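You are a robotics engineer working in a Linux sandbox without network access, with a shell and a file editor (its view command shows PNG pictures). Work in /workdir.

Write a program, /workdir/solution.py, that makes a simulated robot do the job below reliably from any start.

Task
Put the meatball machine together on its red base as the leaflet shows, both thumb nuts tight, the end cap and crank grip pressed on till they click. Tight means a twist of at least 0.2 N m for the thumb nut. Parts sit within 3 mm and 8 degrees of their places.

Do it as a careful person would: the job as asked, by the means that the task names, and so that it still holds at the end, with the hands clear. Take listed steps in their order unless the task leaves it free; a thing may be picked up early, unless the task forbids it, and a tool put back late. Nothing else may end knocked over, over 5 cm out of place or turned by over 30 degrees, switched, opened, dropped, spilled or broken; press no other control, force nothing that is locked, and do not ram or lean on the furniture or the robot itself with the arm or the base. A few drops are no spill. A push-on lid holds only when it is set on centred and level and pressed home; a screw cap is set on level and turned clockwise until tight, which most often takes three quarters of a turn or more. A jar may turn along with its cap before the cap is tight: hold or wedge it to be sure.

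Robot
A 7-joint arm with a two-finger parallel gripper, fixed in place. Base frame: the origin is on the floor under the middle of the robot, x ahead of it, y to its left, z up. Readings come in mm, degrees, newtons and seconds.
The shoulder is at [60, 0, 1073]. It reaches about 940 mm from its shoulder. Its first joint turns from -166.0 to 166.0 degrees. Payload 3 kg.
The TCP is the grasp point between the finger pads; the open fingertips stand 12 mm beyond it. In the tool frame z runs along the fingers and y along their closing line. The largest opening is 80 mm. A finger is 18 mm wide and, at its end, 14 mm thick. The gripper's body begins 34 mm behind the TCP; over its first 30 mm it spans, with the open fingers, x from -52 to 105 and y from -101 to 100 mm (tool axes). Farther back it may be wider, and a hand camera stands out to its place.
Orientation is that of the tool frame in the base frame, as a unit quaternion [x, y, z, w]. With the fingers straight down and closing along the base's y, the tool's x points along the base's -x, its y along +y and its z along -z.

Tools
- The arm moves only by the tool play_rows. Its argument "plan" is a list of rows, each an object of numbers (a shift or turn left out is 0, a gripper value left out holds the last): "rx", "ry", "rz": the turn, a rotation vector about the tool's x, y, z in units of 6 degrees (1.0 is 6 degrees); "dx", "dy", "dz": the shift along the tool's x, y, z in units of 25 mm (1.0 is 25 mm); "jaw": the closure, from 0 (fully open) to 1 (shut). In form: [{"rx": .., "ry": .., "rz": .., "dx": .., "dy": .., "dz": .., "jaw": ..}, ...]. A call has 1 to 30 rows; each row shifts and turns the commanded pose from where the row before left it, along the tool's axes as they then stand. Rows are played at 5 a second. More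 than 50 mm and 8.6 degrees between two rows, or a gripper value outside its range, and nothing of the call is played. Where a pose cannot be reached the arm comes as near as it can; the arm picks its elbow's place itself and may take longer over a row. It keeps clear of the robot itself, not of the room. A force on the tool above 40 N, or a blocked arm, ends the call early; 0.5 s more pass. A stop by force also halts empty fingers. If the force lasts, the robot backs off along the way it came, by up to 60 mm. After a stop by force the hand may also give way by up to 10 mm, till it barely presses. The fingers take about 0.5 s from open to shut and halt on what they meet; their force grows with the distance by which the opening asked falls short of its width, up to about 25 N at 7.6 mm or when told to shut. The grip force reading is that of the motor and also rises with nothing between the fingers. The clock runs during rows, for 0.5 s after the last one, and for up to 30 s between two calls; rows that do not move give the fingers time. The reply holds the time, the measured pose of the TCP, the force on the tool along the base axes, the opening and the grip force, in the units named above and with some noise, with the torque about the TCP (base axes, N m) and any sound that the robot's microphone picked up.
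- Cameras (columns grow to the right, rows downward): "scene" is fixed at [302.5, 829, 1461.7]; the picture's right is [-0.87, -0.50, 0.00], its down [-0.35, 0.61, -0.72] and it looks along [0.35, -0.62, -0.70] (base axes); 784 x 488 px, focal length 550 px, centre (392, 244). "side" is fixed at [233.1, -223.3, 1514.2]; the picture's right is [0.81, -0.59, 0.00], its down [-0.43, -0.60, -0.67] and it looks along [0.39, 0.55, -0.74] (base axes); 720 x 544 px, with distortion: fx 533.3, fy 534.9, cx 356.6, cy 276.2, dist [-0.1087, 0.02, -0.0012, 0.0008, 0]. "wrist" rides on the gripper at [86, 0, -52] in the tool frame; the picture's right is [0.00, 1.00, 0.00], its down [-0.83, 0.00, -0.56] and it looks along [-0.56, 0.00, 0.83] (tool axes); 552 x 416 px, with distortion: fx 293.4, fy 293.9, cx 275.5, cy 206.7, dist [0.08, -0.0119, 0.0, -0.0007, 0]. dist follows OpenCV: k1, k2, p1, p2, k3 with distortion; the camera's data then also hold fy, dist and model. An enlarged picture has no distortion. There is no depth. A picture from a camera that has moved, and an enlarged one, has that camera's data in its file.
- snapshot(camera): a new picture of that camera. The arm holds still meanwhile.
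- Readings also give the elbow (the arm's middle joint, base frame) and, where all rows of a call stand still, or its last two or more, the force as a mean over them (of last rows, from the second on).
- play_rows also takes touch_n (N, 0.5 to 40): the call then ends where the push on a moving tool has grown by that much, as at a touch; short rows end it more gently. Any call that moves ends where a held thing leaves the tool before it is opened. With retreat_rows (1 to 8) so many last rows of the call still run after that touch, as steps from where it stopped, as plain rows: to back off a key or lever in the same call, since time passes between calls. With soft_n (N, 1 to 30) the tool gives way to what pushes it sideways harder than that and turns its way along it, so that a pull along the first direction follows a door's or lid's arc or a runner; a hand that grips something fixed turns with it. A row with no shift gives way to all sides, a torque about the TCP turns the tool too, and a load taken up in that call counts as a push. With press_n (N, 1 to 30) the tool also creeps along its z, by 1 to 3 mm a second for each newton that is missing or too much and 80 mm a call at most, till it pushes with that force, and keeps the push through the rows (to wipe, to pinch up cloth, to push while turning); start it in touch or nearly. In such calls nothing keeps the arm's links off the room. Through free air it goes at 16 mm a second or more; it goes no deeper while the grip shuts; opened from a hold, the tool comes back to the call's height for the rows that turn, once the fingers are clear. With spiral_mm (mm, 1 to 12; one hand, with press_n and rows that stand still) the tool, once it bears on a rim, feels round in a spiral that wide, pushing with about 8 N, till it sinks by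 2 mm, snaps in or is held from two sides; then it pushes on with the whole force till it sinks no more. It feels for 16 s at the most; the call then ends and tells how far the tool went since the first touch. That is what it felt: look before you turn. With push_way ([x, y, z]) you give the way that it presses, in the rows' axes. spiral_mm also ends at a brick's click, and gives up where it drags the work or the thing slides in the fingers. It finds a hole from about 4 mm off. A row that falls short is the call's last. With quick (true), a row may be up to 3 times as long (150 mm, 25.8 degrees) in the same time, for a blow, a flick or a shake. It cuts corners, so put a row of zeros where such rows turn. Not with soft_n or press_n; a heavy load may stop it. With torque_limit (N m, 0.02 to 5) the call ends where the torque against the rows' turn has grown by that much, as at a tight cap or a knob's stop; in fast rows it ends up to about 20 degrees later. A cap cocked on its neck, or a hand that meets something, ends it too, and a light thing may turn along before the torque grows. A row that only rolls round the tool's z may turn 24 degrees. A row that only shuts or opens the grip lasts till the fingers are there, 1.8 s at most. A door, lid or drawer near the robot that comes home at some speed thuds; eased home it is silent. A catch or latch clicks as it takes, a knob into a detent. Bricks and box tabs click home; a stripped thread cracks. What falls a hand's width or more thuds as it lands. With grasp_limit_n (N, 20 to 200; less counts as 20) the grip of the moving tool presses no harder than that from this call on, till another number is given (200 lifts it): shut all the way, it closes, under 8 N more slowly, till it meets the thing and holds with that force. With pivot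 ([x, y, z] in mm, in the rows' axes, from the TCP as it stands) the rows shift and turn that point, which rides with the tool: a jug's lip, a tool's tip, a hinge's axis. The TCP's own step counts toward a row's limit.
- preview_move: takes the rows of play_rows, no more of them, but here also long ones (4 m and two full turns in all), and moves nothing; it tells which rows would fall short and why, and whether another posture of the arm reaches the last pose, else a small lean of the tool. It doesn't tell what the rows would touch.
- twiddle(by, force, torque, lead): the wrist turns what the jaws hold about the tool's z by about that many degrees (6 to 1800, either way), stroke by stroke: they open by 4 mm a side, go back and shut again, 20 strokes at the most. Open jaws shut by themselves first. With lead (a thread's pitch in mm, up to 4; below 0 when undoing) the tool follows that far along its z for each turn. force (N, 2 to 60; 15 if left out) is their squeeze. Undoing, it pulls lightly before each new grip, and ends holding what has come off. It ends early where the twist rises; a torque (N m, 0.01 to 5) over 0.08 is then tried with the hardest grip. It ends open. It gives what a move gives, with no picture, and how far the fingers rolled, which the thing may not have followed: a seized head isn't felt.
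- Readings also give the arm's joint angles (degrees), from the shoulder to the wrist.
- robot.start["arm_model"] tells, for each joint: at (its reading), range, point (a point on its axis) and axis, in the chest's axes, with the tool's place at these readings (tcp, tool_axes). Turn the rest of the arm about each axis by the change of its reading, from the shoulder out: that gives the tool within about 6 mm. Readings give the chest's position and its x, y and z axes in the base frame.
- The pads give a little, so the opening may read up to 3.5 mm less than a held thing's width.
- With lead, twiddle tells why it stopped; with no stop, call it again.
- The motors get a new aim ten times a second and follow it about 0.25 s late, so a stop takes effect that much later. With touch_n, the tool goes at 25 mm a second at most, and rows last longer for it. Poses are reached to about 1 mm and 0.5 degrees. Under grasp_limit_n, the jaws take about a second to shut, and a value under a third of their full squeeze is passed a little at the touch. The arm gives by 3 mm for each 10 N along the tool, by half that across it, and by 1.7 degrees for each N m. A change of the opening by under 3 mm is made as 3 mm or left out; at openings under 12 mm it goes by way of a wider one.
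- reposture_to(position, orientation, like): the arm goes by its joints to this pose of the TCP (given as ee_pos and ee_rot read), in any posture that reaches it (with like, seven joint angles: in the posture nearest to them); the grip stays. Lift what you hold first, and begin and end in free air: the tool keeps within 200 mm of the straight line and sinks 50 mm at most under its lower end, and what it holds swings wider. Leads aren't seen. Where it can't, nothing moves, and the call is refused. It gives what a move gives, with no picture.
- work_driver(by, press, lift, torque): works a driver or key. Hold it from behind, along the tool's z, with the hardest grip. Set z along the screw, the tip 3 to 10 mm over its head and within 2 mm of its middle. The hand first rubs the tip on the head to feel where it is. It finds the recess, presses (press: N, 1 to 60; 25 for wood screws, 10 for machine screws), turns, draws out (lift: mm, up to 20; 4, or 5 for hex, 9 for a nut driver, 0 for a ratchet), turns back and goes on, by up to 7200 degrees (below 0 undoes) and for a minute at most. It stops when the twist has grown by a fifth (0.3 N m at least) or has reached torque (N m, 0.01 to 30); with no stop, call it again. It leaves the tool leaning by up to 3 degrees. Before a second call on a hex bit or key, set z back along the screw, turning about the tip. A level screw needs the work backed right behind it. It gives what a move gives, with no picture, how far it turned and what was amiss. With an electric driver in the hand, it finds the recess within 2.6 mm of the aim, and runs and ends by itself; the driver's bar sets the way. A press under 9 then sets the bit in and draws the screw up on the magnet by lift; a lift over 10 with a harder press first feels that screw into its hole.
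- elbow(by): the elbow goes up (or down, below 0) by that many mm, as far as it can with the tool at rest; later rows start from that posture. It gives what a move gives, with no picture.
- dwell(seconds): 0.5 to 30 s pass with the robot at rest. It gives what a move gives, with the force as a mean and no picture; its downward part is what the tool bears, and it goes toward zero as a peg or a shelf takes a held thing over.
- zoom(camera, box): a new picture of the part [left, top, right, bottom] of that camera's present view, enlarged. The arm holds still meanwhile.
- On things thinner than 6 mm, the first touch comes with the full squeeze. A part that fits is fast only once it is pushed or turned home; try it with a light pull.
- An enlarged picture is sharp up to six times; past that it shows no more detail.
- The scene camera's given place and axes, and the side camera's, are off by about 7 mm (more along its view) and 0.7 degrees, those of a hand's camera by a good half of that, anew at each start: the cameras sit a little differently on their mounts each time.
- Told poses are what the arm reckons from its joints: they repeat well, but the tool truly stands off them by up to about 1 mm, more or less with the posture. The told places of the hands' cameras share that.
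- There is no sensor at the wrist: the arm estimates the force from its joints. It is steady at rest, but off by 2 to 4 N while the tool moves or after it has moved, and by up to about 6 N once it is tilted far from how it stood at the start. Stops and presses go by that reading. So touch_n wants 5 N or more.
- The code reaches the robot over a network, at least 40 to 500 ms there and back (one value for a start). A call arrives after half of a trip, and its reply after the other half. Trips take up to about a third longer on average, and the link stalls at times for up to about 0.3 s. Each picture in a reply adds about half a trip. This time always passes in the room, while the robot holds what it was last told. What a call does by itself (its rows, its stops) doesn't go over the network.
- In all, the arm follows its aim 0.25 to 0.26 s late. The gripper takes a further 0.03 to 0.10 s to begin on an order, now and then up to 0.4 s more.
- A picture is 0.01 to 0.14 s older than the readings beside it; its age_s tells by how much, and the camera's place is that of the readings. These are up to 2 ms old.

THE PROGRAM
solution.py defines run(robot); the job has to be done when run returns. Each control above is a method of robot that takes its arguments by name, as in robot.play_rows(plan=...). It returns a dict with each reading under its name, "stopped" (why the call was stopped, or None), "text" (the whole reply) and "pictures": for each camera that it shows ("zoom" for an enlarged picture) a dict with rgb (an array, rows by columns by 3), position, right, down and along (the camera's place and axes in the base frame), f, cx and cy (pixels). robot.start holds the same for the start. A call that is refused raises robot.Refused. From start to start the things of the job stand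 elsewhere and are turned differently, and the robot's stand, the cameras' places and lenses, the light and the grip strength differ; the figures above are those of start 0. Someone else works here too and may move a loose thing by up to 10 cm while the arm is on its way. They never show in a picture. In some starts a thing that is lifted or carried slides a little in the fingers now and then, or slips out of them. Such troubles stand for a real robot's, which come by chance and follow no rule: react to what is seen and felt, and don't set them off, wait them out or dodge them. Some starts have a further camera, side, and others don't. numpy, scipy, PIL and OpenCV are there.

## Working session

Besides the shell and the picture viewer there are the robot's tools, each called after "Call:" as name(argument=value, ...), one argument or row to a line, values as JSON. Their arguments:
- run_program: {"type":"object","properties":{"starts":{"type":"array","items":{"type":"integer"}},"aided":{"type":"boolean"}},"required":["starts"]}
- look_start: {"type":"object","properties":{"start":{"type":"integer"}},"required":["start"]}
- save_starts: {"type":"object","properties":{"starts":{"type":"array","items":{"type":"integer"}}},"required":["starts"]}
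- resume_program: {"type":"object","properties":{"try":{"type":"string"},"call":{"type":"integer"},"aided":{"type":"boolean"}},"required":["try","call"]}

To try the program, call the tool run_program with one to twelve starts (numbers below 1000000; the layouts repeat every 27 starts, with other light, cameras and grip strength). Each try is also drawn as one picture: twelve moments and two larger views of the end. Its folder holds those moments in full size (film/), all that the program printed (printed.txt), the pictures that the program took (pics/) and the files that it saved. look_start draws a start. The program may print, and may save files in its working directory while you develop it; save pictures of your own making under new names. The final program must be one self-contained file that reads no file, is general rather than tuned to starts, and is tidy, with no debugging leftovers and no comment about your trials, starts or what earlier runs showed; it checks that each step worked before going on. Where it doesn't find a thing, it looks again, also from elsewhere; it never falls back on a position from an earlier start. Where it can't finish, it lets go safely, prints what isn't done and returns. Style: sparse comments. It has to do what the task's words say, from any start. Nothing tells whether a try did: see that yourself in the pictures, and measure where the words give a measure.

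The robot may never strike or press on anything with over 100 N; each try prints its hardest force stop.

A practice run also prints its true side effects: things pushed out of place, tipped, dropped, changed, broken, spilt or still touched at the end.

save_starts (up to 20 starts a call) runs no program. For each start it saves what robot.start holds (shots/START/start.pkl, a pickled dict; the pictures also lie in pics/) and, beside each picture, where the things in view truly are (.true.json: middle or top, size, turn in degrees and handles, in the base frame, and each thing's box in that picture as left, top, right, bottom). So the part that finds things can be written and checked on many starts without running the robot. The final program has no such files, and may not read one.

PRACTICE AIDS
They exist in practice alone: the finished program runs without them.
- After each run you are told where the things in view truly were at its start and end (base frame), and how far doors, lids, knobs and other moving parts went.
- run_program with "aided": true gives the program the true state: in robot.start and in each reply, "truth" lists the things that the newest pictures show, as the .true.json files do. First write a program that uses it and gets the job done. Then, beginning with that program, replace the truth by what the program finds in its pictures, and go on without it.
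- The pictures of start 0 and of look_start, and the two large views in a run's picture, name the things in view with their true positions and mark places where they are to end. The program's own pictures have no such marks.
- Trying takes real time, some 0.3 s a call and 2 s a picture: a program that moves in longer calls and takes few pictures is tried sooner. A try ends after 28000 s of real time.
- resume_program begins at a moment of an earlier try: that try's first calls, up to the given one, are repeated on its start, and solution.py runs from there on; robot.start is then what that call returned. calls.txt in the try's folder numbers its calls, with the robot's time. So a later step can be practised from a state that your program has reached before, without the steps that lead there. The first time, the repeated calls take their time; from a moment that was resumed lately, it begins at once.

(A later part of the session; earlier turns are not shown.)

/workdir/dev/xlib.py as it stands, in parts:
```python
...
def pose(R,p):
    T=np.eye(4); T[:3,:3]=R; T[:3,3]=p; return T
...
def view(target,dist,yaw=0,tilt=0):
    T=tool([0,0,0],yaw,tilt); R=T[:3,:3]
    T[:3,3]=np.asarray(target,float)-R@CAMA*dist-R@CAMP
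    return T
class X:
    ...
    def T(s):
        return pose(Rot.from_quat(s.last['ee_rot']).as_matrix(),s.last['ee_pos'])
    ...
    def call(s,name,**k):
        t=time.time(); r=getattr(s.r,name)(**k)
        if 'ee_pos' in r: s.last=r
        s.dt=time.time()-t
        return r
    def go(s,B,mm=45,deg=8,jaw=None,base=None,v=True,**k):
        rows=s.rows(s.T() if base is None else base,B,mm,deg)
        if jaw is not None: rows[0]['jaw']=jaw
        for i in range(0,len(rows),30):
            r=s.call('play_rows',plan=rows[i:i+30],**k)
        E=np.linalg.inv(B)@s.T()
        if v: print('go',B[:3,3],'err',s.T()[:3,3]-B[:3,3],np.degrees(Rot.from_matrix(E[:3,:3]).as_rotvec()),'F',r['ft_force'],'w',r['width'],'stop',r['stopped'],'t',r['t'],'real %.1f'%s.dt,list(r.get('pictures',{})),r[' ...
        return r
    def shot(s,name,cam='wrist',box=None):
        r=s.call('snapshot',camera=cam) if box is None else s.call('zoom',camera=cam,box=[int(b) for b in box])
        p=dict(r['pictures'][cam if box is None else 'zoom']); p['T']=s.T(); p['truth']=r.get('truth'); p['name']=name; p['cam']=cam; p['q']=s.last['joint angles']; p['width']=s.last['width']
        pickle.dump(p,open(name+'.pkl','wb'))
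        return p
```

Call:
run_program(
  starts=[9],
  aided=true,
)

```text
start 9: the program ran to its end; ended at 31 s after 29 calls; force stops 0; side effects: none; picture: runs/003_start9/film.png
truly, at the start (base frame, mm): catch cup middle [372.0, 449.0, 765.0], turned 2.0 degrees; carrier plate middle [468.0, 210.0, 766.0], turned -90.0 degrees; nozzle middle [591.0, 502.0, 766.0], turned -85.0 degrees; die plate middle [385.0, 532.0, 759.0], turned 169.0 degrees; barrel middle [508.0, 375.0, 776.0], turned -124.0 degrees; feed spindle middle [540.0, 440.0, 810.0], turned -90.0 degrees; hopper middle [625.0, 380.0, 765.0], turned -90.0 degrees; bridge bar middle [402.0, 210.0, 766.0], turned -90.0 degrees; bearing bush middle [690.0, 175.0, 762.0], turned -89.0 degrees; crank middle [565.0, -21.0, 767.0], turned 72.0 degrees; thumb nut middle [507.0, 85.0, 757.0], turned 52.0 degrees; thumb nut middle [484.0, -13.0, 757.0], turned 135.0 degrees; end cap middle [415.0, -86.0, 758.0], turned 24.0 degrees; crank grip middle [568.0, 50.0, 761.0], turned -10.0 degrees; machine base middle [575.0, 210.0, 844.0], turned -90.0 degrees; blue work board middle [540.0, 210.0, 760.0], turned -90.0 degrees
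truly, at the end (base frame, mm): catch cup middle [372.0, 449.0, 765.0], turned 2.0 degrees; carrier plate middle [468.0, 210.0, 766.0], turned -90.0 degrees; nozzle middle [591.0, 502.0, 766.0], turned -85.0 degrees; die plate middle [385.0, 532.0, 759.0], turned 169.0 degrees; barrel middle [508.0, 375.0, 776.0], turned -124.0 degrees; feed spindle middle [540.0, 440.0, 810.0], turned -90.0 degrees; hopper middle [625.0, 380.0, 765.0], turned -90.0 degrees; bridge bar middle [402.0, 210.0, 766.0], turned -90.0 degrees; bearing bush middle [690.0, 175.0, 762.0], turned -89.0 degrees; crank middle [565.0, -21.0, 767.0], turned 72.0 degrees; thumb nut middle [507.0, 85.0, 757.0], turned 52.0 degrees; thumb nut middle [484.0, -13.0, 757.0], turned 135.0 degrees; end cap middle [415.0, -86.0, 758.0], turned 24.0 degrees; crank grip middle [568.0, 50.0, 761.0], turned -10.0 degrees; machine base middle [575.0, 210.0, 844.0], turned -90.0 degrees; blue work board middle [540.0, 210.0, 760.0], turned -90.0 degrees
ool's z of: [90.0, -240.0]
chest position: [-0.0, 0.0, 1073.1]
chest axes: [[1.0, 0.0, 0.0], [0.0, 1.0, 0.0], [0.0, 0.0, 1.0]]
dict_keys(['stopped', 'text', 't', 'ee_pos', 'ee_rot', 'ft_force', 'ft_torque', 'width', 'grasp_force', 'joint angles', 'elbow', "joints allow a turn about the tool's z of", 'chest position', 'chest axes', 'truth', 'pictures'])
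0.5785403251647949 {'position': array([ 388.9,  209.5, 1071.9]), 'right': array([0., 1., 0.]), 'down': array([ 0.83, -0.  ,  0.56]), 'along': array([ 0.56,  0.  , -0.83]), 'f': 293.4, 'cx': 275.5, 'cy': 206.7, 'fy': 293.9, 'dist': array([ 0.08, -0.01,  0.  , -0.  ,  0.  ]), 'model': 'radial', 'age_s': 0.1, 'T': array([[  -1. ,    0. ,    0. ,  474.8],
       [   0. ,    1. ,    0. ,  210.3],
       [   0. ,    0. ,   -1. , 1020.6],
       [   0. ,    0. ,    0. ,    1. ]]), 'name': 'a0', 'cam': 'wrist', 'q': [35.4, -10.6, -8.3, 138.5, -2.0, 52.0, 28.3], 'width': 79.9}
0.5801317691802979
go [ 615.5   210.   1038.79] err [ 0.3  -0.3  -0.09] [ 0.11 -0.06  0.03] F [3.9, -2.7, 2.5] w 79.9 stop None t 4.8 real 2.2 [] [25.5, 32.7, -11.6, 75.3, 14.4, 105.6, 13.5]
go [ 575.    110.04 1020.61] err [-0.4   0.46  0.19] [ 0.08  0.24 -0.16] F [0.1, -1.8, 2.1] w 79.9 stop None t 8.2 real 2.9 [] [19.8, -0.4, -7.6, 126.9, -0.4, 53.5, -77.8]
go [ 475.04  210.   1020.61] err [ 0.46 -0.6   1.19] [-0.34 -0.11  0.23] F [1.0, -1.4, -0.9] w 79.9 stop None t 11.6 real 2.8 [] [21.5, -10.7, 5.1, 138.6, 1.5, 51.9, 25.8]
go [ 575.    309.96 1020.61] err [-0.5   0.74 -0.61] [ 0.65  0.   -0.16] F [-0.5, -3.2, 0.2] w 79.9 stop None t 14.8 real 3.1 [] [43.2, 12.4, -12.8, 110.4, 3.5, 58.1, 118.6]
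go [366.58 210.   963.38] err [ 0.72 -0.3  -1.98] [ 0.25 -0.17  0.04] F [-0.7, -0.9, -0.8] w 79.9 stop None t 18.6 real 3.3 [] [39.4, -26.3, -7.4, 168.6, -74.2, 22.0, 98.9]
go [ 540.39  440.   1038.79] err [-1.19  1.7   2.61] [ 0.1  -0.39 -0.33] F [3.6, -2.7, 0.9] w 79.9 stop None t 21.7 real 2.3 [] [46.9, 42.2, -18.0, 61.2, 29.4, 107.3, 31.3]
go [416.95 440.   975.83] err [ 0.45 -0.5  -0.53] [-0.11  0.11  0.23] F [-0.7, -2.0, 0.5] w 79.9 stop None t 23.8 real 1.6 [] [74.1, 10.5, -23.9, 121.1, 5.8, 49.4, 47.0]
go [ 540.39    0.   1038.79] err [ 0.91  1.1  -0.49] [-0.07  0.19  0.22] F [4.0, -1.2, 0.4] w 79.9 stop None t 27.8 real 3.1 [] [42.8, 17.0, -47.0, 105.5, 8.7, 97.3, -8.2]
go [416.95   0.   975.83] err [-0.35 -1.7   0.47] [ 0.11 -0.11 -0.34] F [0.2, -0.5, -0.9] w 79.9 stop None t 30.6 real 2.0 [] [37.4, -32.5, -40.2, 159.1, -27.1, 50.0, 19.8]
```

```bash
cd /workdir; cat runs/002*/printed.txt | cut -c1-330; ls runs/002*/ runs/002*/pics | head -80
```

```text
cat: 'runs/002*/printed.txt': No such file or directory
ls: cannot access 'runs/002*/': No such file or directory
ls: cannot access 'runs/002*/pics': No such file or directory
```

```bash
cd /workdir; head -18 runs/003*/printed.txt | cut -c1-330; ls runs/003*/ ; cat > dev/mont.py <<'E'
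import sys,pickle,numpy as np
from PIL import Image
def load(f):
    if f.endswith('.pkl'): return pickle.load(open(f,'rb'))['rgb']
    return np.array(Image.open(f).convert('RGB'))
def mont(ims,cols,out,scale=1):
    h=max(i.shape[0] for i in ims); w=max(i.shape[1] for i in ims)
    rows=(len(ims)+cols-1)//cols
    W=Image.new('RGB',(w*cols,h*rows))
    for k,im in enumerate(ims): W.paste(Image.fromarray(im),((k%cols)*w,(k//cols)*h))
    if scale!=1: W=W.resize((int(W.width*scale),int(W.height*scale)),Image.LANCZOS)
    W.save(out)
if __name__=='__main__':
    mont([load(f) for f in sys.argv[3:]],int(sys.argv[2]),sys.argv[1])
E
cd runs/003*; python3 ../../dev/mont.py /tmp/m0.png 3 a0.pkl a1.pkl a4.pkl b0.pkl b1.pkl b1z.pkl c0.pkl c1.pkl c1z.pkl
```

```text
go [ 475.04  210.   1020.61] err [-0.24  0.3  -0.01] [0. 0. 0.] F [0.3, -1.5, -0.6] w 79.9 stop None t 2.0 real 1.7 [] [35.4, -10.6, -8.3, 138.5, -2.0, 52.0, 28.3]
t: 2.0
ee_pos: [474.8, 210.3, 1020.6]
ee_rot: [0.0, 1.0, 0.0, 0.0]
ft_force: [0.3, -1.5, -0.6]
ft_torque: [0.08, 0.06, 0.21]
width: 79.9
grasp_force: 0.2
joint angles: [35.4, -10.6, -8.3, 138.5, -2.0, 52.0, 28.3]
elbow: [85.1, 2.9, 1399.0]
joints allow a turn about the tool's z of: [90.0, -240.0]
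chest position: [-0.0, 0.0, 1073.1]
chest axes: [[1.0, 0.0, 0.0], [0.0, 1.0, 0.0], [0.0, 0.0, 1.0]]
dict_keys(['stopped', 'text', 't', 'ee_pos', 'ee_rot', 'ft_force', 'ft_torque', 'width', 'grasp_force', 'joint angles', 'elbow', "joints allow a turn about the tool's z of", 'chest position', 'chest axes', 'truth', 'pictures'])
0.5785403251647949 {'position': array([ 388.9,  209.5, 1071.9]), 'right': array([0., 1., 0.]), 'down': array([ 0.83, -0.  ,  0.56]), 'along': array([ 0.56,  0.  , -0.83]), 'f': 293.4, 'cx': 275.5, 'cy': 206.7, 'fy': 293.9, 'dist': array([ 0.08, -0.01,  0.  , -0.  ,  0.  ]), 'model': 'radial', 'age_s': 0.1, 'T': array([[  -1. ,  
       [   0. ,    1. ,    0. ,  210.3],
       [   0. ,    0. ,   -1. , 1020.6],
       [   0. ,    0. ,    0. ,    1. ]]), 'name': 'a0', 'cam': 'wrist', 'q': [35.4, -10.6, -8.3, 138.5, -2.0, 52.0, 28.3], 'width': 79.9}
a0.pkl
a0z.pkl
a1.pkl
a1z.pkl
a2.pkl
a2z.pkl
a3.pkl
a3z.pkl
a4.pkl
a4z.pkl
b0.pkl
b0z.pkl
b1.pkl
b1z.pkl
c0.pkl
c0z.pkl
c1.pkl
c1z.pkl
calls.txt
film
film.png
pics
printed.txt
s0.pkl
solution.py
```

View /tmp/m0.png

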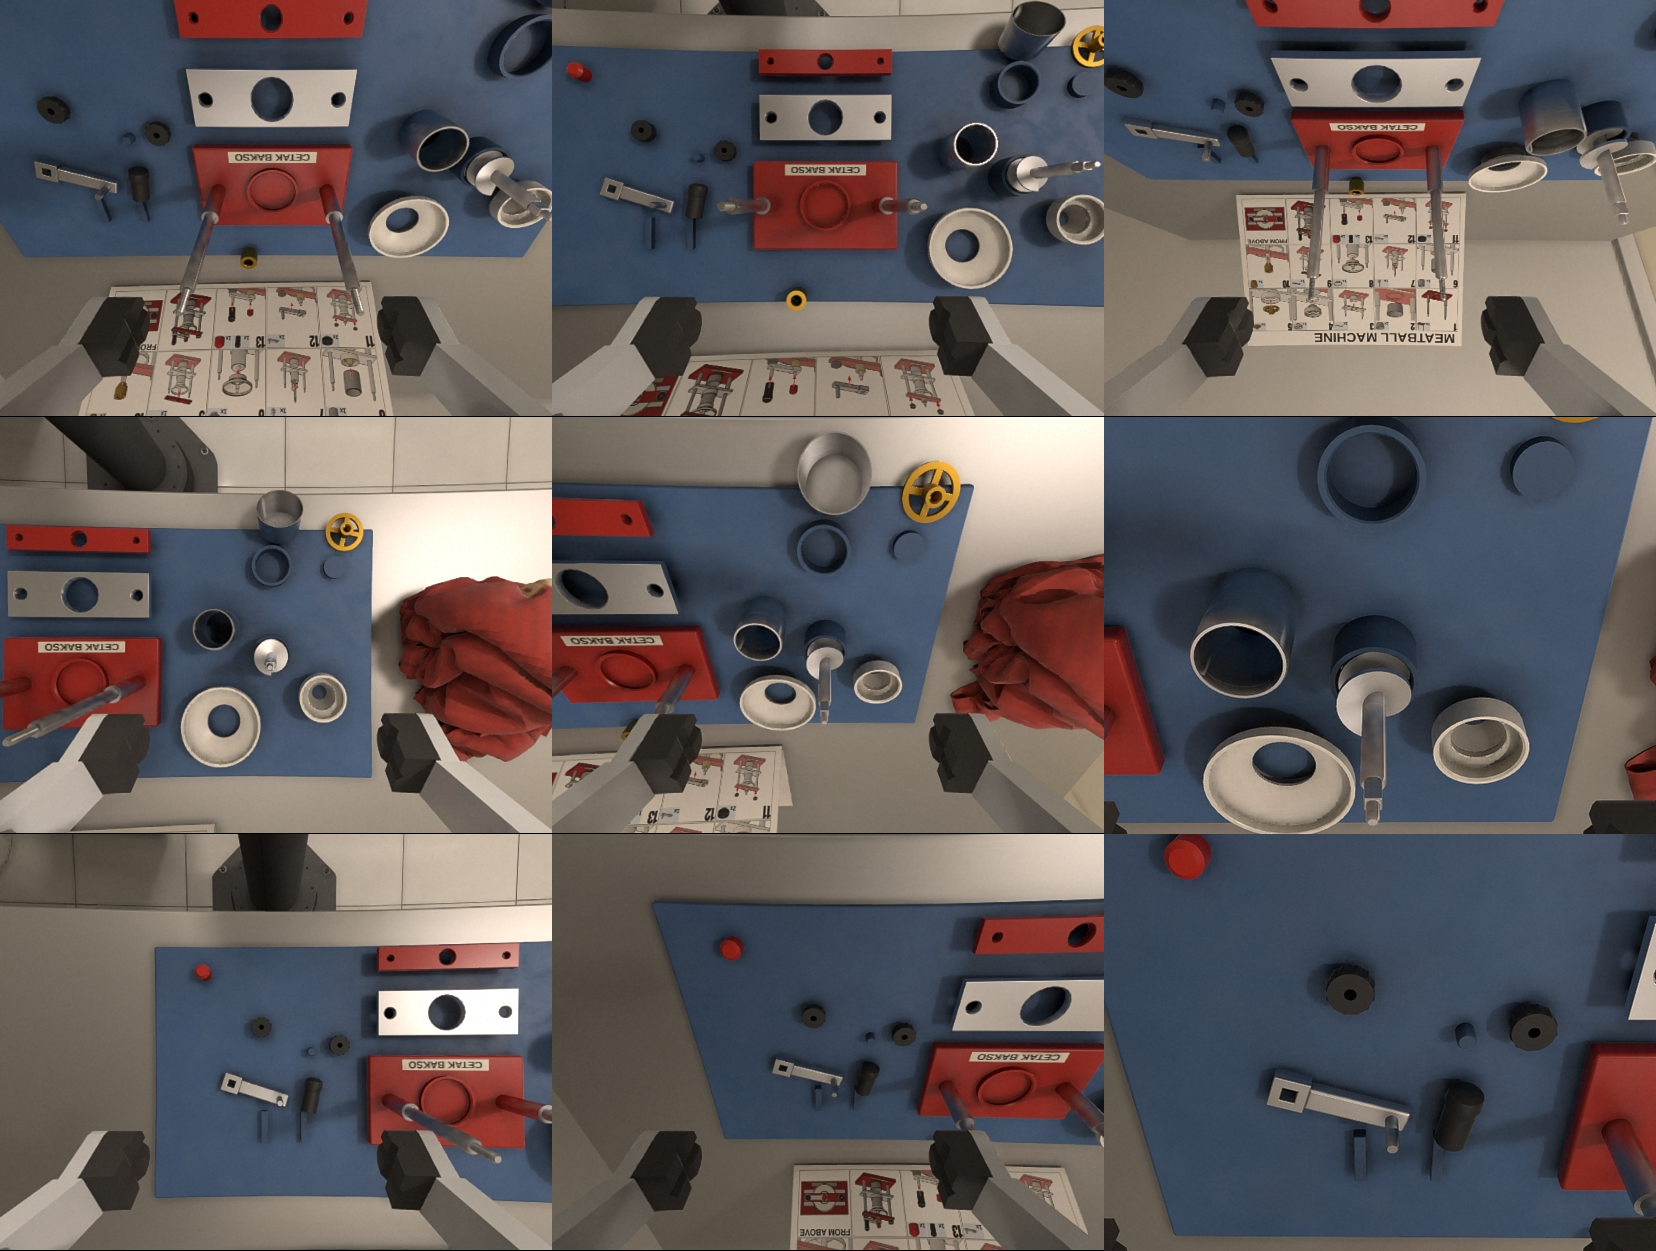

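```bash
cd /workdir; cat >> dev/xlib.py <<'E'
    def zoomat(s,name,P,half,cam='wrist'):
        import cv2
        if cam=='wrist':
            c=s.r.start['pictures']['wrist']; T0=pose(Rot.from_quat(s.r.start['ee_rot']).as_matrix(),s.r.start['ee_pos'])
            C=s.T()@np.linalg.inv(T0)@pose(np.array([c['right'],c['down'],c['along']]).T,c['position'])
        else:
            c=s.r.start['pictures'][cam]; C=pose(np.array([c['right'],c['down'],c['along']]).T,c['position'])
        q=C[:3,:3].T@(np.asarray(P,float)-C[:3,3]); h,w=c['rgb'].shape[:2]
        K=np.array([[c['f'],0,c['cx']],[0,c.get('fy',c['f']),c['cy']],[0,0,1]])
        u,v=cv2.projectPoints(q[None],np.zeros(3),np.zeros(3),K,np.array(c.get('dist',[0]*5),float))[0][0,0]
        hh=max(half*c['f']/q[2],h/12); hw=hh*w/h
        if not(0<u<w and 0<v<h) or q[2]<0: return None
        u=np.clip(u,hw,w-hw); v=np.clip(v,hh,h-hh)
        return s.shot(name,cam,[u-hw,v-hh,u+hw,v+hh])
E
cat > /tmp/e1.py <<'E'
def run(robot):
    x=X(robot)
    tr={}
    for t in robot.start['truth']: tr[t['name'].replace(' ','_')+('2' if t['name'].replace(' ','_') in tr else '')]=t
    def allz(tag,names):
        x.call('dwell',seconds=1)
        x.shot(tag)
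        for n in names:
            t=tr[n]; x.zoomat(tag+'_'+n,t['centre'],max(t['size'])*0.62)
    L=['catch_cup','nozzle','die_plate','barrel','feed_spindle','hopper']
    Rr=['crank','thumb_nut','end_cap','crank_grip','bearing_bush']
    nine=abs(tr['hopper']['centre'][0]-625)<2
    cx=540 if nine else 690
    x.go(view([cx,470,770],330,0,34)); allz('L0',L)
    x.go(view([cx-20,470,770],330,0,0)); allz('L1',L)
    x.go(view([cx,470,780],380,0,-22)); allz('L2',L)
    x.go(view([cx,470,770],330,0,0))
    x.go(view([cx,470,770],330,90,0)); allz('L3',L)
    x.go(view([cx,210,800],330,0,0))
    if nine:
        x.go(view([540,210,800],330,0,34)); x.call('dwell',seconds=1)
        def base(tag):
            x.call('dwell',seconds=1); x.shot(tag)
            for n,P,h in (('ring',[575,210,762],45),('p1',[575,275,925],30),('p2',[575,145,925],30),('s1',[575,275,800],45),('s2',[575,145,800],45),('carrier',[468,210,770],70),('bridge',[402,210,770],70),('base',[575,210,762],80)):
                x.zoomat(tag+'_'+n,P,h)
        base('B0')
        x.go(view([560,210,800],330,0,0)); base('B1')
        x.go(view([560,210,830],380,0,-22)); base('B2')
        x.go(view([800,210,860],400,0,-10)); x.shot('F')
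        for i in range(3):
            for j in range(3): x.shot(f'F{i}{j}',box=[125+j*92,105+i*62,125+j*92+116,105+i*62+88])
    x.go(view([cx,20,770],330,0,34)); allz('R0',Rr)
    x.go(view([cx,20,770],330,0,0)); allz('R1',Rr)
    x.go(view([cx,20,780],380,0,-22)); allz('R2',Rr)
    x.go(view([cx,20,770],330,0,0))
    x.go(view([cx,0,770],330,-90,-5)); allz('R3',Rr)
    x.go(view([cx,-20,770],330,-170,0)); allz('R4',Rr)
E
cat dev/xlib.py /tmp/e1.py > solution.py
```

```text
(no output)
```

Call:
run_program(
  starts=[9,0],
  aided=true,
)

```text
start 9: the program ran to its end; ended at 74 s after 123 calls; force stops 0; side effects: none; picture: runs/004_start9/film.png
truly, at the start (base frame, mm): catch cup middle [372.0, 449.0, 765.0], turned 2.0 degrees; carrier plate middle [468.0, 210.0, 766.0], turned -90.0 degrees; nozzle middle [591.0, 502.0, 766.0], turned -85.0 degrees; die plate middle [385.0, 532.0, 759.0], turned 169.0 degrees; barrel middle [508.0, 375.0, 776.0], turned -124.0 degrees; feed spindle middle [540.0, 440.0, 810.0], turned -90.0 degrees; hopper middle [625.0, 380.0, 765.0], turned -90.0 degrees; bridge bar middle [402.0, 210.0, 766.0], turned -90.0 degrees; bearing bush middle [690.0, 175.0, 762.0], turned -89.0 degrees; crank middle [565.0, -21.0, 767.0], turned 72.0 degrees; thumb nut middle [507.0, 85.0, 757.0], turned 52.0 degrees; thumb nut middle [484.0, -13.0, 757.0], turned 135.0 degrees; end cap middle [415.0, -86.0, 758.0], turned 24.0 degrees; crank grip middle [568.0, 50.0, 761.0], turned -10.0 degrees; machine base middle [575.0, 210.0, 844.0], turned -90.0 degrees; blue work board middle [540.0, 210.0, 760.0], turned -90.0 degrees
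truly, at the end (base frame, mm): catch cup middle [372.0, 449.0, 765.0], turned 2.0 degrees; carrier plate middle [468.0, 210.0, 766.0], turned -90.0 degrees; nozzle middle [591.0, 502.0, 766.0], turned -85.0 degrees; die plate middle [385.0, 532.0, 759.0], turned 169.0 degrees; barrel middle [508.0, 375.0, 776.0], turned -124.0 degrees; feed spindle middle [540.0, 440.0, 810.0], turned -90.0 degrees; hopper middle [625.0, 380.0, 765.0], turned -90.0 degrees; bridge bar middle [402.0, 210.0, 766.0], turned -90.0 degrees; bearing bush middle [690.0, 175.0, 762.0], turned -89.0 degrees; crank middle [565.0, -21.0, 767.0], turned 72.0 degrees; thumb nut middle [507.0, 85.0, 757.0], turned 52.0 degrees; thumb nut middle [484.0, -13.0, 757.0], turned 135.0 degrees; end cap middle [415.0, -86.0, 758.0], turned 24.0 degrees; crank grip middle [568.0, 50.0, 761.0], turned -10.0 degrees; machine base middle [575.0, 210.0, 844.0], turned -90.0 degrees; machine leaflet middle [861.0, 160.0, 873.0], turned -89.0 degrees
] F [-0.2, -2.8, 0.8] w 79.9 stop None t 7.5 real 1.7 [] [53.8, 12.2, -1.3, 115.0, 0.6, 52.8, 52.2]
go [323.08 470.   974.85] err [0.12 0.1  0.05] [ 0.18 -0.26  0.32] F [-0.8, -3.7, -1.0] w 79.9 stop None t 11.8 real 1.1 [] [64.0, 2.9, 0.3, 133.0, -33.0, 39.1, 89.7]
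go [440.04 470.   990.61] err [ 0.16  1.2  -0.51] [-0.23  0.34 -0.23] F [-1.9, -1.3, 0.3] w 79.9 stop None t 16.1 real 0.9 [] [51.9, 14.5, -0.9, 111.8, 0.8, 53.8, 50.3]
go [540.   370.04 990.61] err [ 0.4  -1.64  0.69] [ 0.08  0.24 -0.  ] F [-0.2, -1.8, -1.3] w 79.9 stop None t 19.1 real 2.3 [] [33.5, 14.6, 4.3, 111.6, -1.7, 54.0, -51.4]
go [ 440.04  210.   1020.61] err [-0.24 -0.1  -0.61] [-0.23 -0.46  0.23] F [-0.1, -2.3, -0.5] w 79.9 stop None t 25.2 real 2.7 [] [27.6, -16.1, 1.3, 144.3, 0.4, 51.3, 28.8]
go [ 580.5   210.   1038.79] err [-0.8   0.7  -0.19] [ 0.35  0.19 -0.37] F [4.3, -0.4, 0.2] w 79.9 stop None t 26.9 real 1.3 [] [23.8, 25.4, -7.0, 86.5, 12.2, 101.3, 15.0]
go [ 460.04  210.   1020.61] err [-0.34  0.4   0.09] [-0.11 -0.11  0.23] F [-0.8, -2.9, 0.3] w 79.9 stop None t 33.7 real 1.3 [] [30.4, -12.9, -2.6, 140.9, -0.6, 51.8, 28.4]
go [ 343.08  210.   1024.85] err [ 1.02 -0.2  -1.05] [ 0.23 -0.26 -0.04] F [-1.1, -3.4, -0.2] w 79.9 stop None t 38.6 real 1.1 [] [30.0, -41.5, 12.2, 168.8, -11.1, 35.6, 48.4]
go [ 614.37  210.   1110.  ] err [0.13 0.4  0.3 ] [-0.23  0.24  0.02] F [-0.4, -2.0, -0.5] w 79.9 stop None t 44.3 real 1.7 [] [24.3, 1.4, -2.7, 113.6, -4.0, 55.9, 23.6]
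go [ 580.5    20.   1008.79] err [-0.7   0.4   0.31] [-0.14 -0.17  0.08] F [1.9, -2.2, 0.8] w 79.9 stop None t 48.3 real 1.8 [] [11.1, 20.4, -10.6, 98.5, 3.8, 95.3, -0.7]
go [440.04  20.   990.61] err [ 0.26 -0.9  -1.01] [ 0.   -0.34 -0.23] F [-0.4, -2.6, -0.9] w 79.9 stop None t 52.7 real 1.6 [] [13.2, -23.2, -10.7, 155.5, -5.8, 47.0, 7.0]
go [323.08  20.   974.85] err [38.02 -0.6   5.25] [-0.11  7.05  0.02] F [-2.2, -4.1, -2.5] w 79.9 stop None t 58.2 real 2.3 [] [47.3, -69.1, -54.8, 173.7, -64.3, 61.9, 46.3]
go [440.04  20.   990.61] err [0.56 0.4  0.39] [0.11 0.23 0.  ] F [1.4, -2.7, 0.5] w 79.9 stop None t 62.1 real 0.9 [] [69.9, -51.8, -65.1, 151.0, -50.3, 67.8, 41.5]
go [540.   118.8  981.06] err [0.1  0.2  0.74] [-0.39  0.06  0.26] F [-0.6, -2.8, -0.3] w 79.9 stop None t 65.1 real 2.4 [] [89.3, -6.1, -73.8, 134.5, -14.3, 49.2, 115.5]
go [638.44  -2.64 990.61] err [-9.04  9.14 -2.31] [-0.19 -0.48 -6.55] F [0.1, -2.5, -1.4] w 79.9 stop None t 71.2 real 2.4 [] [66.8, 98.7, -110.1, 112.9, 89.9, 111.9, 118.8]

start 0: the program ran to its end; ended at 73 s after 78 calls; force stops 0; side effects: none; picture: runs/004_start0/film.png
truly, at the start (base frame, mm): catch cup middle [552.0, 344.0, 767.0], turned 41.0 degrees; carrier plate middle [618.0, 210.0, 766.0], turned -90.0 degrees; nozzle middle [624.0, 474.0, 766.0], turned 174.0 degrees; die plate middle [576.0, 558.0, 762.0], turned -82.0 degrees; barrel middle [548.0, 479.0, 776.0], turned -151.0 degrees; feed spindle middle [782.0, 532.0, 765.0], turned -119.0 degrees; hopper middle [816.0, 477.0, 765.0], turned 170.0 degrees; bridge bar middle [552.0, 210.0, 766.0], turned -90.0 degrees; bearing bush middle [604.0, 69.0, 762.0], turned -144.0 degrees; crank middle [701.0, 76.0, 767.0], turned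 149.0 degrees; thumb nut middle [830.0, 105.0, 757.0], turned -118.0 degrees; thumb nut middle [633.0, -65.0, 757.0], turned 70.0 degrees; end cap middle [517.0, -38.0, 749.0], turned 95.0 degrees; crank grip middle [821.0, -16.0, 761.0], turned 63.0 degrees
truly, at the end (base frame, mm): catch cup middle [552.0, 344.0, 767.0], turned 41.0 degrees; carrier plate middle [618.0, 210.0, 766.0], turned -90.0 degrees; nozzle middle [624.0, 474.0, 766.0], turned 174.0 degrees; die plate middle [576.0, 558.0, 762.0], turned -82.0 degrees; barrel middle [548.0, 479.0, 776.0], turned -151.0 degrees; feed spindle middle [782.0, 532.0, 765.0], turned -119.0 degrees; hopper middle [816.0, 477.0, 765.0], turned 170.0 degrees; bridge bar middle [552.0, 210.0, 766.0], turned -90.0 degrees; bearing bush middle [604.0, 69.0, 762.0], turned -144.0 degrees; crank middle [701.0, 76.0, 767.0], turned 149.0 degrees; thumb nut middle [830.0, 105.0, 757.0], turned -118.0 degrees; thumb nut middle [633.0, -65.0, 757.0], turned 70.0 degrees; end cap middle [517.0, -38.0, 749.0], turned 95.0 degrees; crank grip middle [821.0, -16.0, 761.0], turned 63.0 degrees; machine base middle [725.0, 210.0, 844.0], turned -90.0 degrees; blue work board middle [690.0, 210.0, 760.0], turned -90.0 degrees
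go [ 730.5   470.   1008.79] err [-108.3   -30.6     8.31] [ 0.14 -9.51 -0.08] F [-0.8, -0.3, 0.1] w 80.0 stop None t 2.8 real 2.2 [] [33.6, 62.7, 0.0, 26.2, 14.1, 111.4, 36.3]
go [570.04 470.   990.61] err [0.66 0.9  0.19] [-0.11  0.34  0.34] F [0.0, 1.0, -0.8] w 80.0 stop None t 10.0 real 1.9 [] [49.9, 30.4, -9.0, 87.8, 5.5, 62.5, 39.8]
go [473.08 470.   974.85] err [-0.48  0.1  -0.75] [ 0.07 -0.26 -0.25] F [-0.5, 0.7, 1.6] w 80.0 stop None t 16.8 real 1.3 [] [67.1, 14.9, -16.6, 119.1, -23.5, 34.7, 69.3]
go [590.04 470.   990.61] err [-0.64 -0.7   0.99] [-0.23  0.34 -0.34] F [-1.2, 1.1, 0.3] w 80.0 stop None t 23.4 real 1.2 [] [48.1, 32.7, -8.5, 83.9, 5.5, 63.9, 38.3]
go [690.   370.04 990.61] err [ 0.8  -1.24  0.49] [0.32 0.16 0.16] F [-0.4, 1.1, -0.7] w 80.0 stop None t 26.8 real 2.8 [] [27.1, 37.3, 4.5, 76.2, -3.3, 66.5, -57.7]
go [ 590.04  210.   1020.61] err [-1.04  0.4  -0.11] [-0.23 -0.11  0.23] F [-0.6, 1.8, 1.1] w 80.0 stop None t 35.1 real 2.4 [] [32.2, 6.7, -10.8, 118.0, 1.7, 55.3, 20.7]
go [ 730.5    20.   1008.79] err [-6.4   9.5   0.41] [ 0.35 -1.48 -0.37] F [-1.3, 1.6, -1.2] w 80.0 stop None t 37.6 real 2.0 [] [5.8, 62.6, -12.2, 27.5, 10.5, 123.0, -0.4]
go [590.04  20.   990.61] err [0.16 0.6  0.19] [ 0.   -0.11  0.11] F [0.3, 0.1, 0.0] w 80.0 stop None t 44.7 real 1.8 [] [18.7, 2.8, -16.6, 128.0, 1.1, 49.3, 1.6]
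go [473.08  20.   974.85] err [ 1.12 -0.5   0.05] [-0.16  0.1  -0.2 ] F [-1.4, 1.9, 1.7] w 80.0 stop None t 51.5 real 1.7 [] [11.9, -21.1, -12.4, 164.7, -16.5, 14.5, 14.5]
go [590.04  20.   990.61] err [-0.84 -0.1   0.49] [ 0.34 -0.23  0.11] F [0.2, 1.4, 0.2] w 80.0 stop None t 58.4 real 2.1 [] [19.4, 2.5, -17.3, 128.2, 0.6, 49.2, 1.8]
go [690.   118.8  981.06] err [-0.2  -0.5  -0.06] [ 0.17 -0.19  0.07] F [-0.7, 0.5, 1.1] w 80.0 stop None t 61.6 real 3.3 [] [32.0, 23.2, -22.7, 102.5, 4.4, 57.2, 98.6]
go [788.44  -2.64 990.61] err [-26.04  32.94  -2.81] [ -0.74  -0.76 -21.32] F [-0.1, 1.3, 0.0] w 80.0 stop None t 69.0 real 2.7 [] [50.1, 88.5, -104.2, 79.8, 90.0, 104.2, 118.7]
```

```bash
cd /workdir; ls runs; ls runs/00[45]*/ | tr '\n' ' '
```

```text
001_start0
003_start9
004_start0
004_start9
runs/004_start0/: L0.pkl L0_barrel.pkl L0_catch_cup.pkl L0_die_plate.pkl L0_feed_spindle.pkl L0_hopper.pkl L0_nozzle.pkl L1.pkl L1_barrel.pkl L1_catch_cup.pkl L1_die_plate.pkl L1_feed_spindle.pkl L1_hopper.pkl L1_nozzle.pkl L2.pkl L2_barrel.pkl L2_catch_cup.pkl L2_die_plate.pkl L2_feed_spindle.pkl L2_hopper.pkl L2_nozzle.pkl L3.pkl L3_barrel.pkl L3_catch_cup.pkl L3_die_plate.pkl L3_feed_spindle.pkl L3_hopper.pkl L3_nozzle.pkl R0.pkl R0_bearing_bush.pkl R0_crank.pkl R0_crank_grip.pkl R0_end_cap.pkl R0_thumb_nut.pkl R1.pkl R1_bearing_bush.pkl R1_crank.pkl R1_crank_grip.pkl R1_end_cap.pkl R1_thumb_nut.pkl R2.pkl R2_bearing_bush.pkl R2_crank.pkl R2_crank_grip.pkl R2_end_cap.pkl R2_thumb_nut.pkl R3.pkl R3_bearing_bush.pkl R3_crank.pkl R3_crank_grip.pkl R3_end_cap.pkl R3_thumb_nut.pkl R4.pkl R4_bearing_bush.pkl R4_crank.pkl R4_crank_grip.pkl R4_end_cap.pkl calls.txt film film.png pics printed.txt solution.py  runs/004_start9/: B0.pkl B0_base.pkl B0_bridge.pkl B0_carrier.pkl B0_p1.pkl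 B0_p2.pkl B0_ring.pkl B0_s1.pkl B0_s2.pkl B1.pkl B1_base.pkl B1_bridge.pkl B1_carrier.pkl B1_p1.pkl B1_p2.pkl B1_ring.pkl B1_s1.pkl B1_s2.pkl B2.pkl B2_base.pkl B2_bridge.pkl B2_carrier.pkl B2_p1.pkl B2_p2.pkl B2_ring.pkl B2_s1.pkl B2_s2.pkl F.pkl F00.pkl F01.pkl F02.pkl F10.pkl F11.pkl F12.pkl F20.pkl F21.pkl F22.pkl L0.pkl L0_barrel.pkl L0_catch_cup.pkl L0_die_plate.pkl L0_feed_spindle.pkl L0_hopper.pkl L0_nozzle.pkl L1.pkl L1_barrel.pkl L1_catch_cup.pkl L1_die_plate.pkl L1_feed_spindle.pkl L1_hopper.pkl L1_nozzle.pkl L2.pkl L2_barrel.pkl L2_catch_cup.pkl L2_die_plate.pkl L2_feed_spindle.pkl L2_hopper.pkl L2_nozzle.pkl L3.pkl L3_barrel.pkl L3_catch_cup.pkl L3_die_plate.pkl L3_feed_spindle.pkl L3_hopper.pkl L3_nozzle.pkl R0.pkl R0_bearing_bush.pkl R0_crank.pkl R0_crank_grip.pkl R0_end_cap.pkl R0_thumb_nut.pkl R1.pkl R1_bearing_bush.pkl R1_crank.pkl R1_crank_grip.pkl R1_end_cap.pkl R1_thumb_nut.pkl R2.pkl R2_bearing_bush.pkl R2_crank.pkl R2_crank_grip.pkl R2_end_cap.pkl R2_thumb_nut.pkl R3.pkl R3_bearing_bush.pkl R3_crank.pkl R3_crank_grip.pkl R3_end_cap.pkl R3_thumb_nut.pkl R4.pkl R4_crank.pkl R4_crank_grip.pkl R4_end_cap.pkl R4_thumb_nut.pkl calls.txt film film.png pics printed.txt solution.py 
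```

```bash
cd /workdir/runs; python3 ../dev/mont.py /tmp/m0.png 3 004_start9/L{0,1,2}_feed_spindle.pkl 004_start0/L{0,1,3}_feed_spindle.pkl 004_start9/L{0,2}_nozzle.pkl 004_start9/L3_nozzle.pkl;  python3 ../dev/mont.py /tmp/m1.png 3 004_start9/F{0,1,2}{0,1,2}.pkl; python3 -c "
from PIL import Image
Image.open('/tmp/m1.png').rotate(180).save('/tmp/m1.png')"
```

```text
(no output)
```

View /tmp/m0.png

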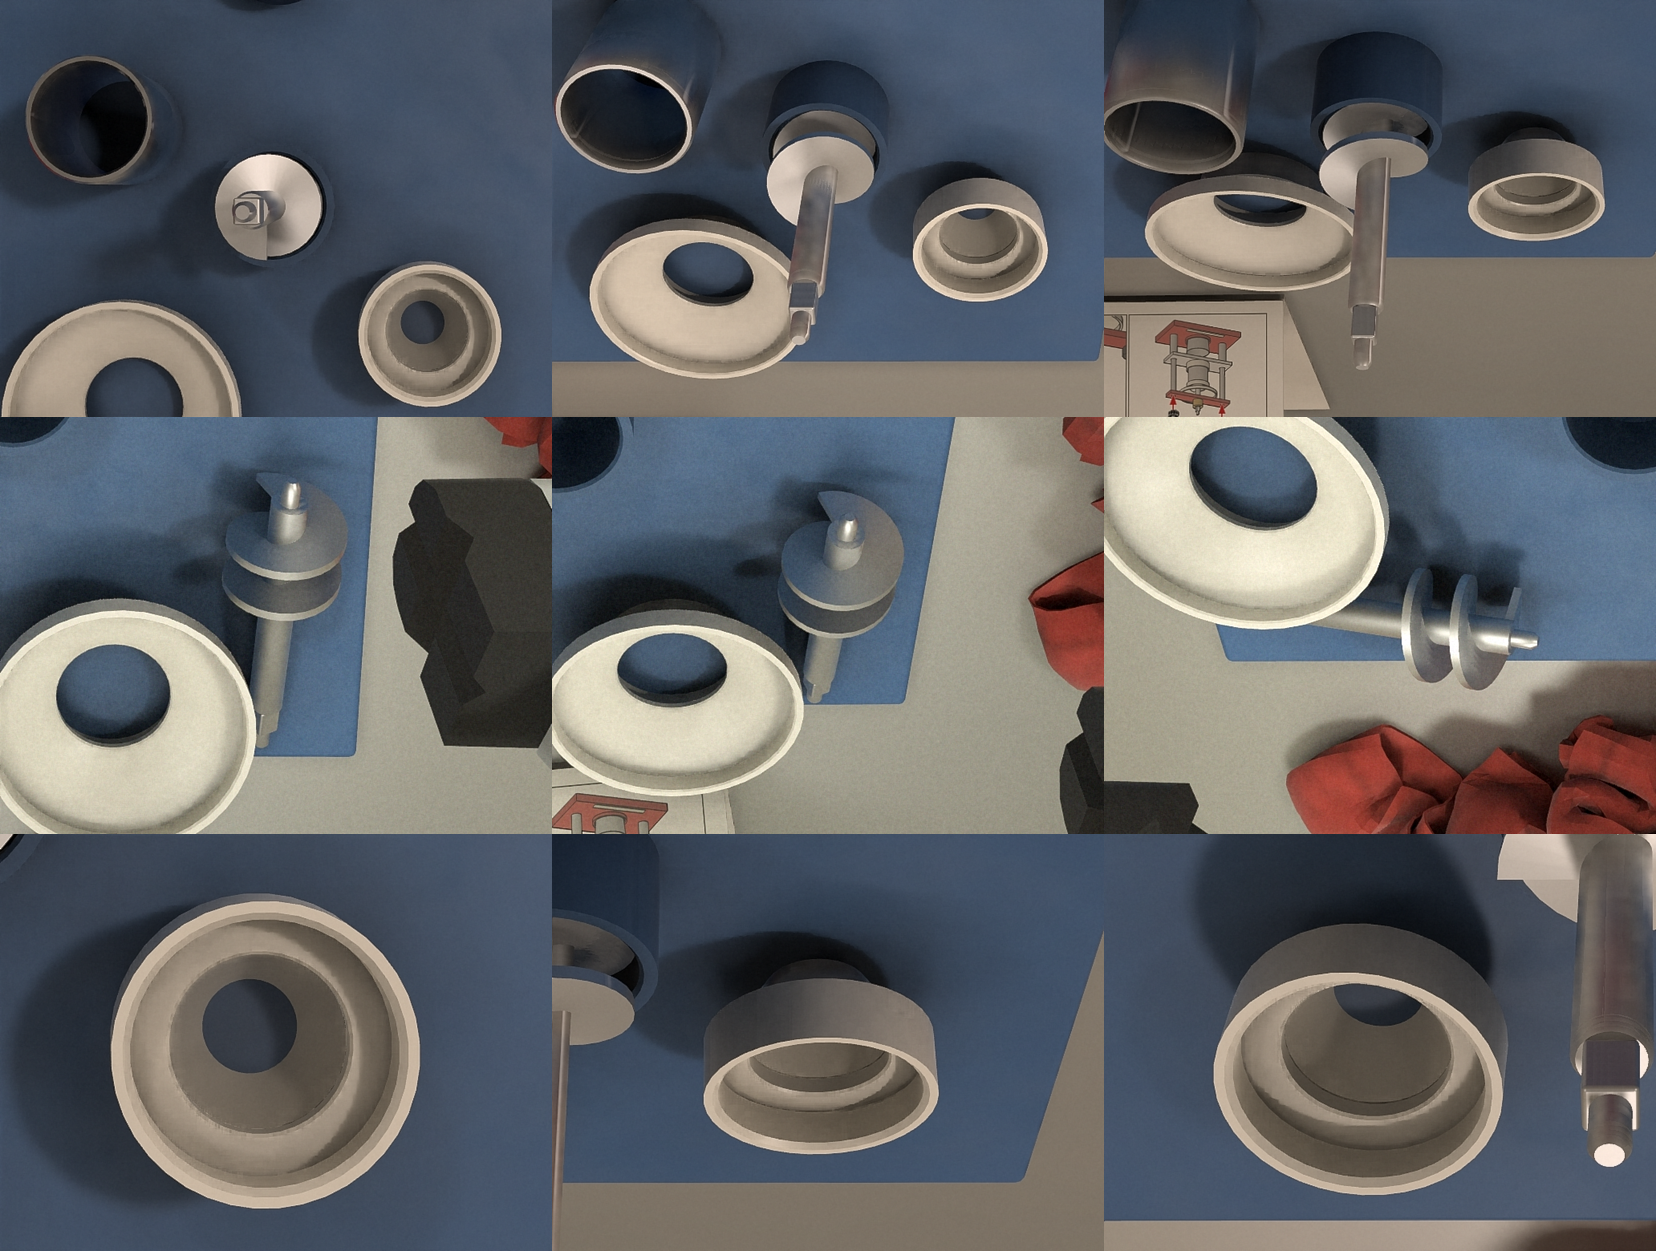

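View /tmp/m1.png

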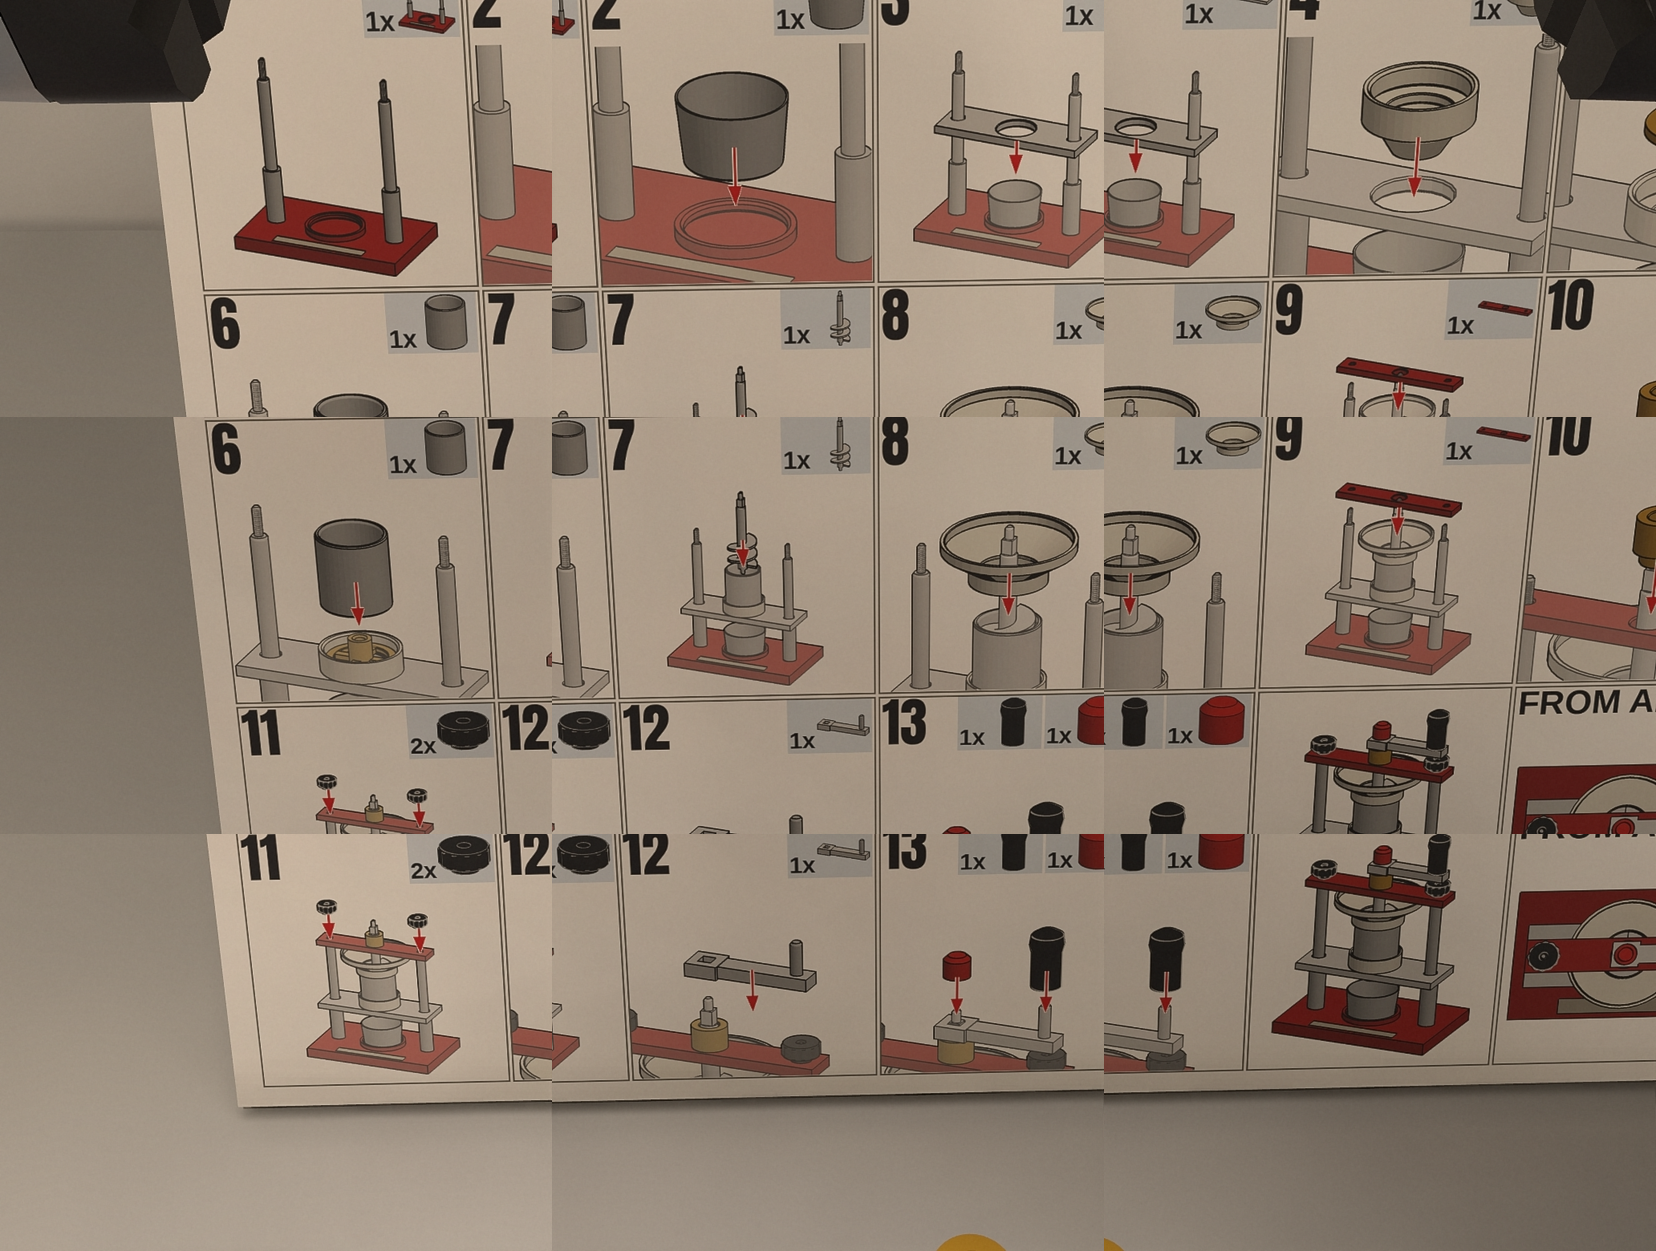

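```bash
cd /workdir/runs; python3 ../dev/mont.py /tmp/m0.png 3 004_start9/R{0,2,3}_crank.pkl 004_start9/R{0,2,3}_crank_grip.pkl 004_start0/R{0,2,3}_end_cap.pkl ;  python3 ../dev/mont.py /tmp/m1.png 3 004_start9/R2_{end_cap,thumb_nut,bearing_bush}.pkl 004_start9/L2_{die_plate,catch_cup,hopper}.pkl  004_start9/B2_{p1,s1,ring}.pkl
```

```text
(no output)
```

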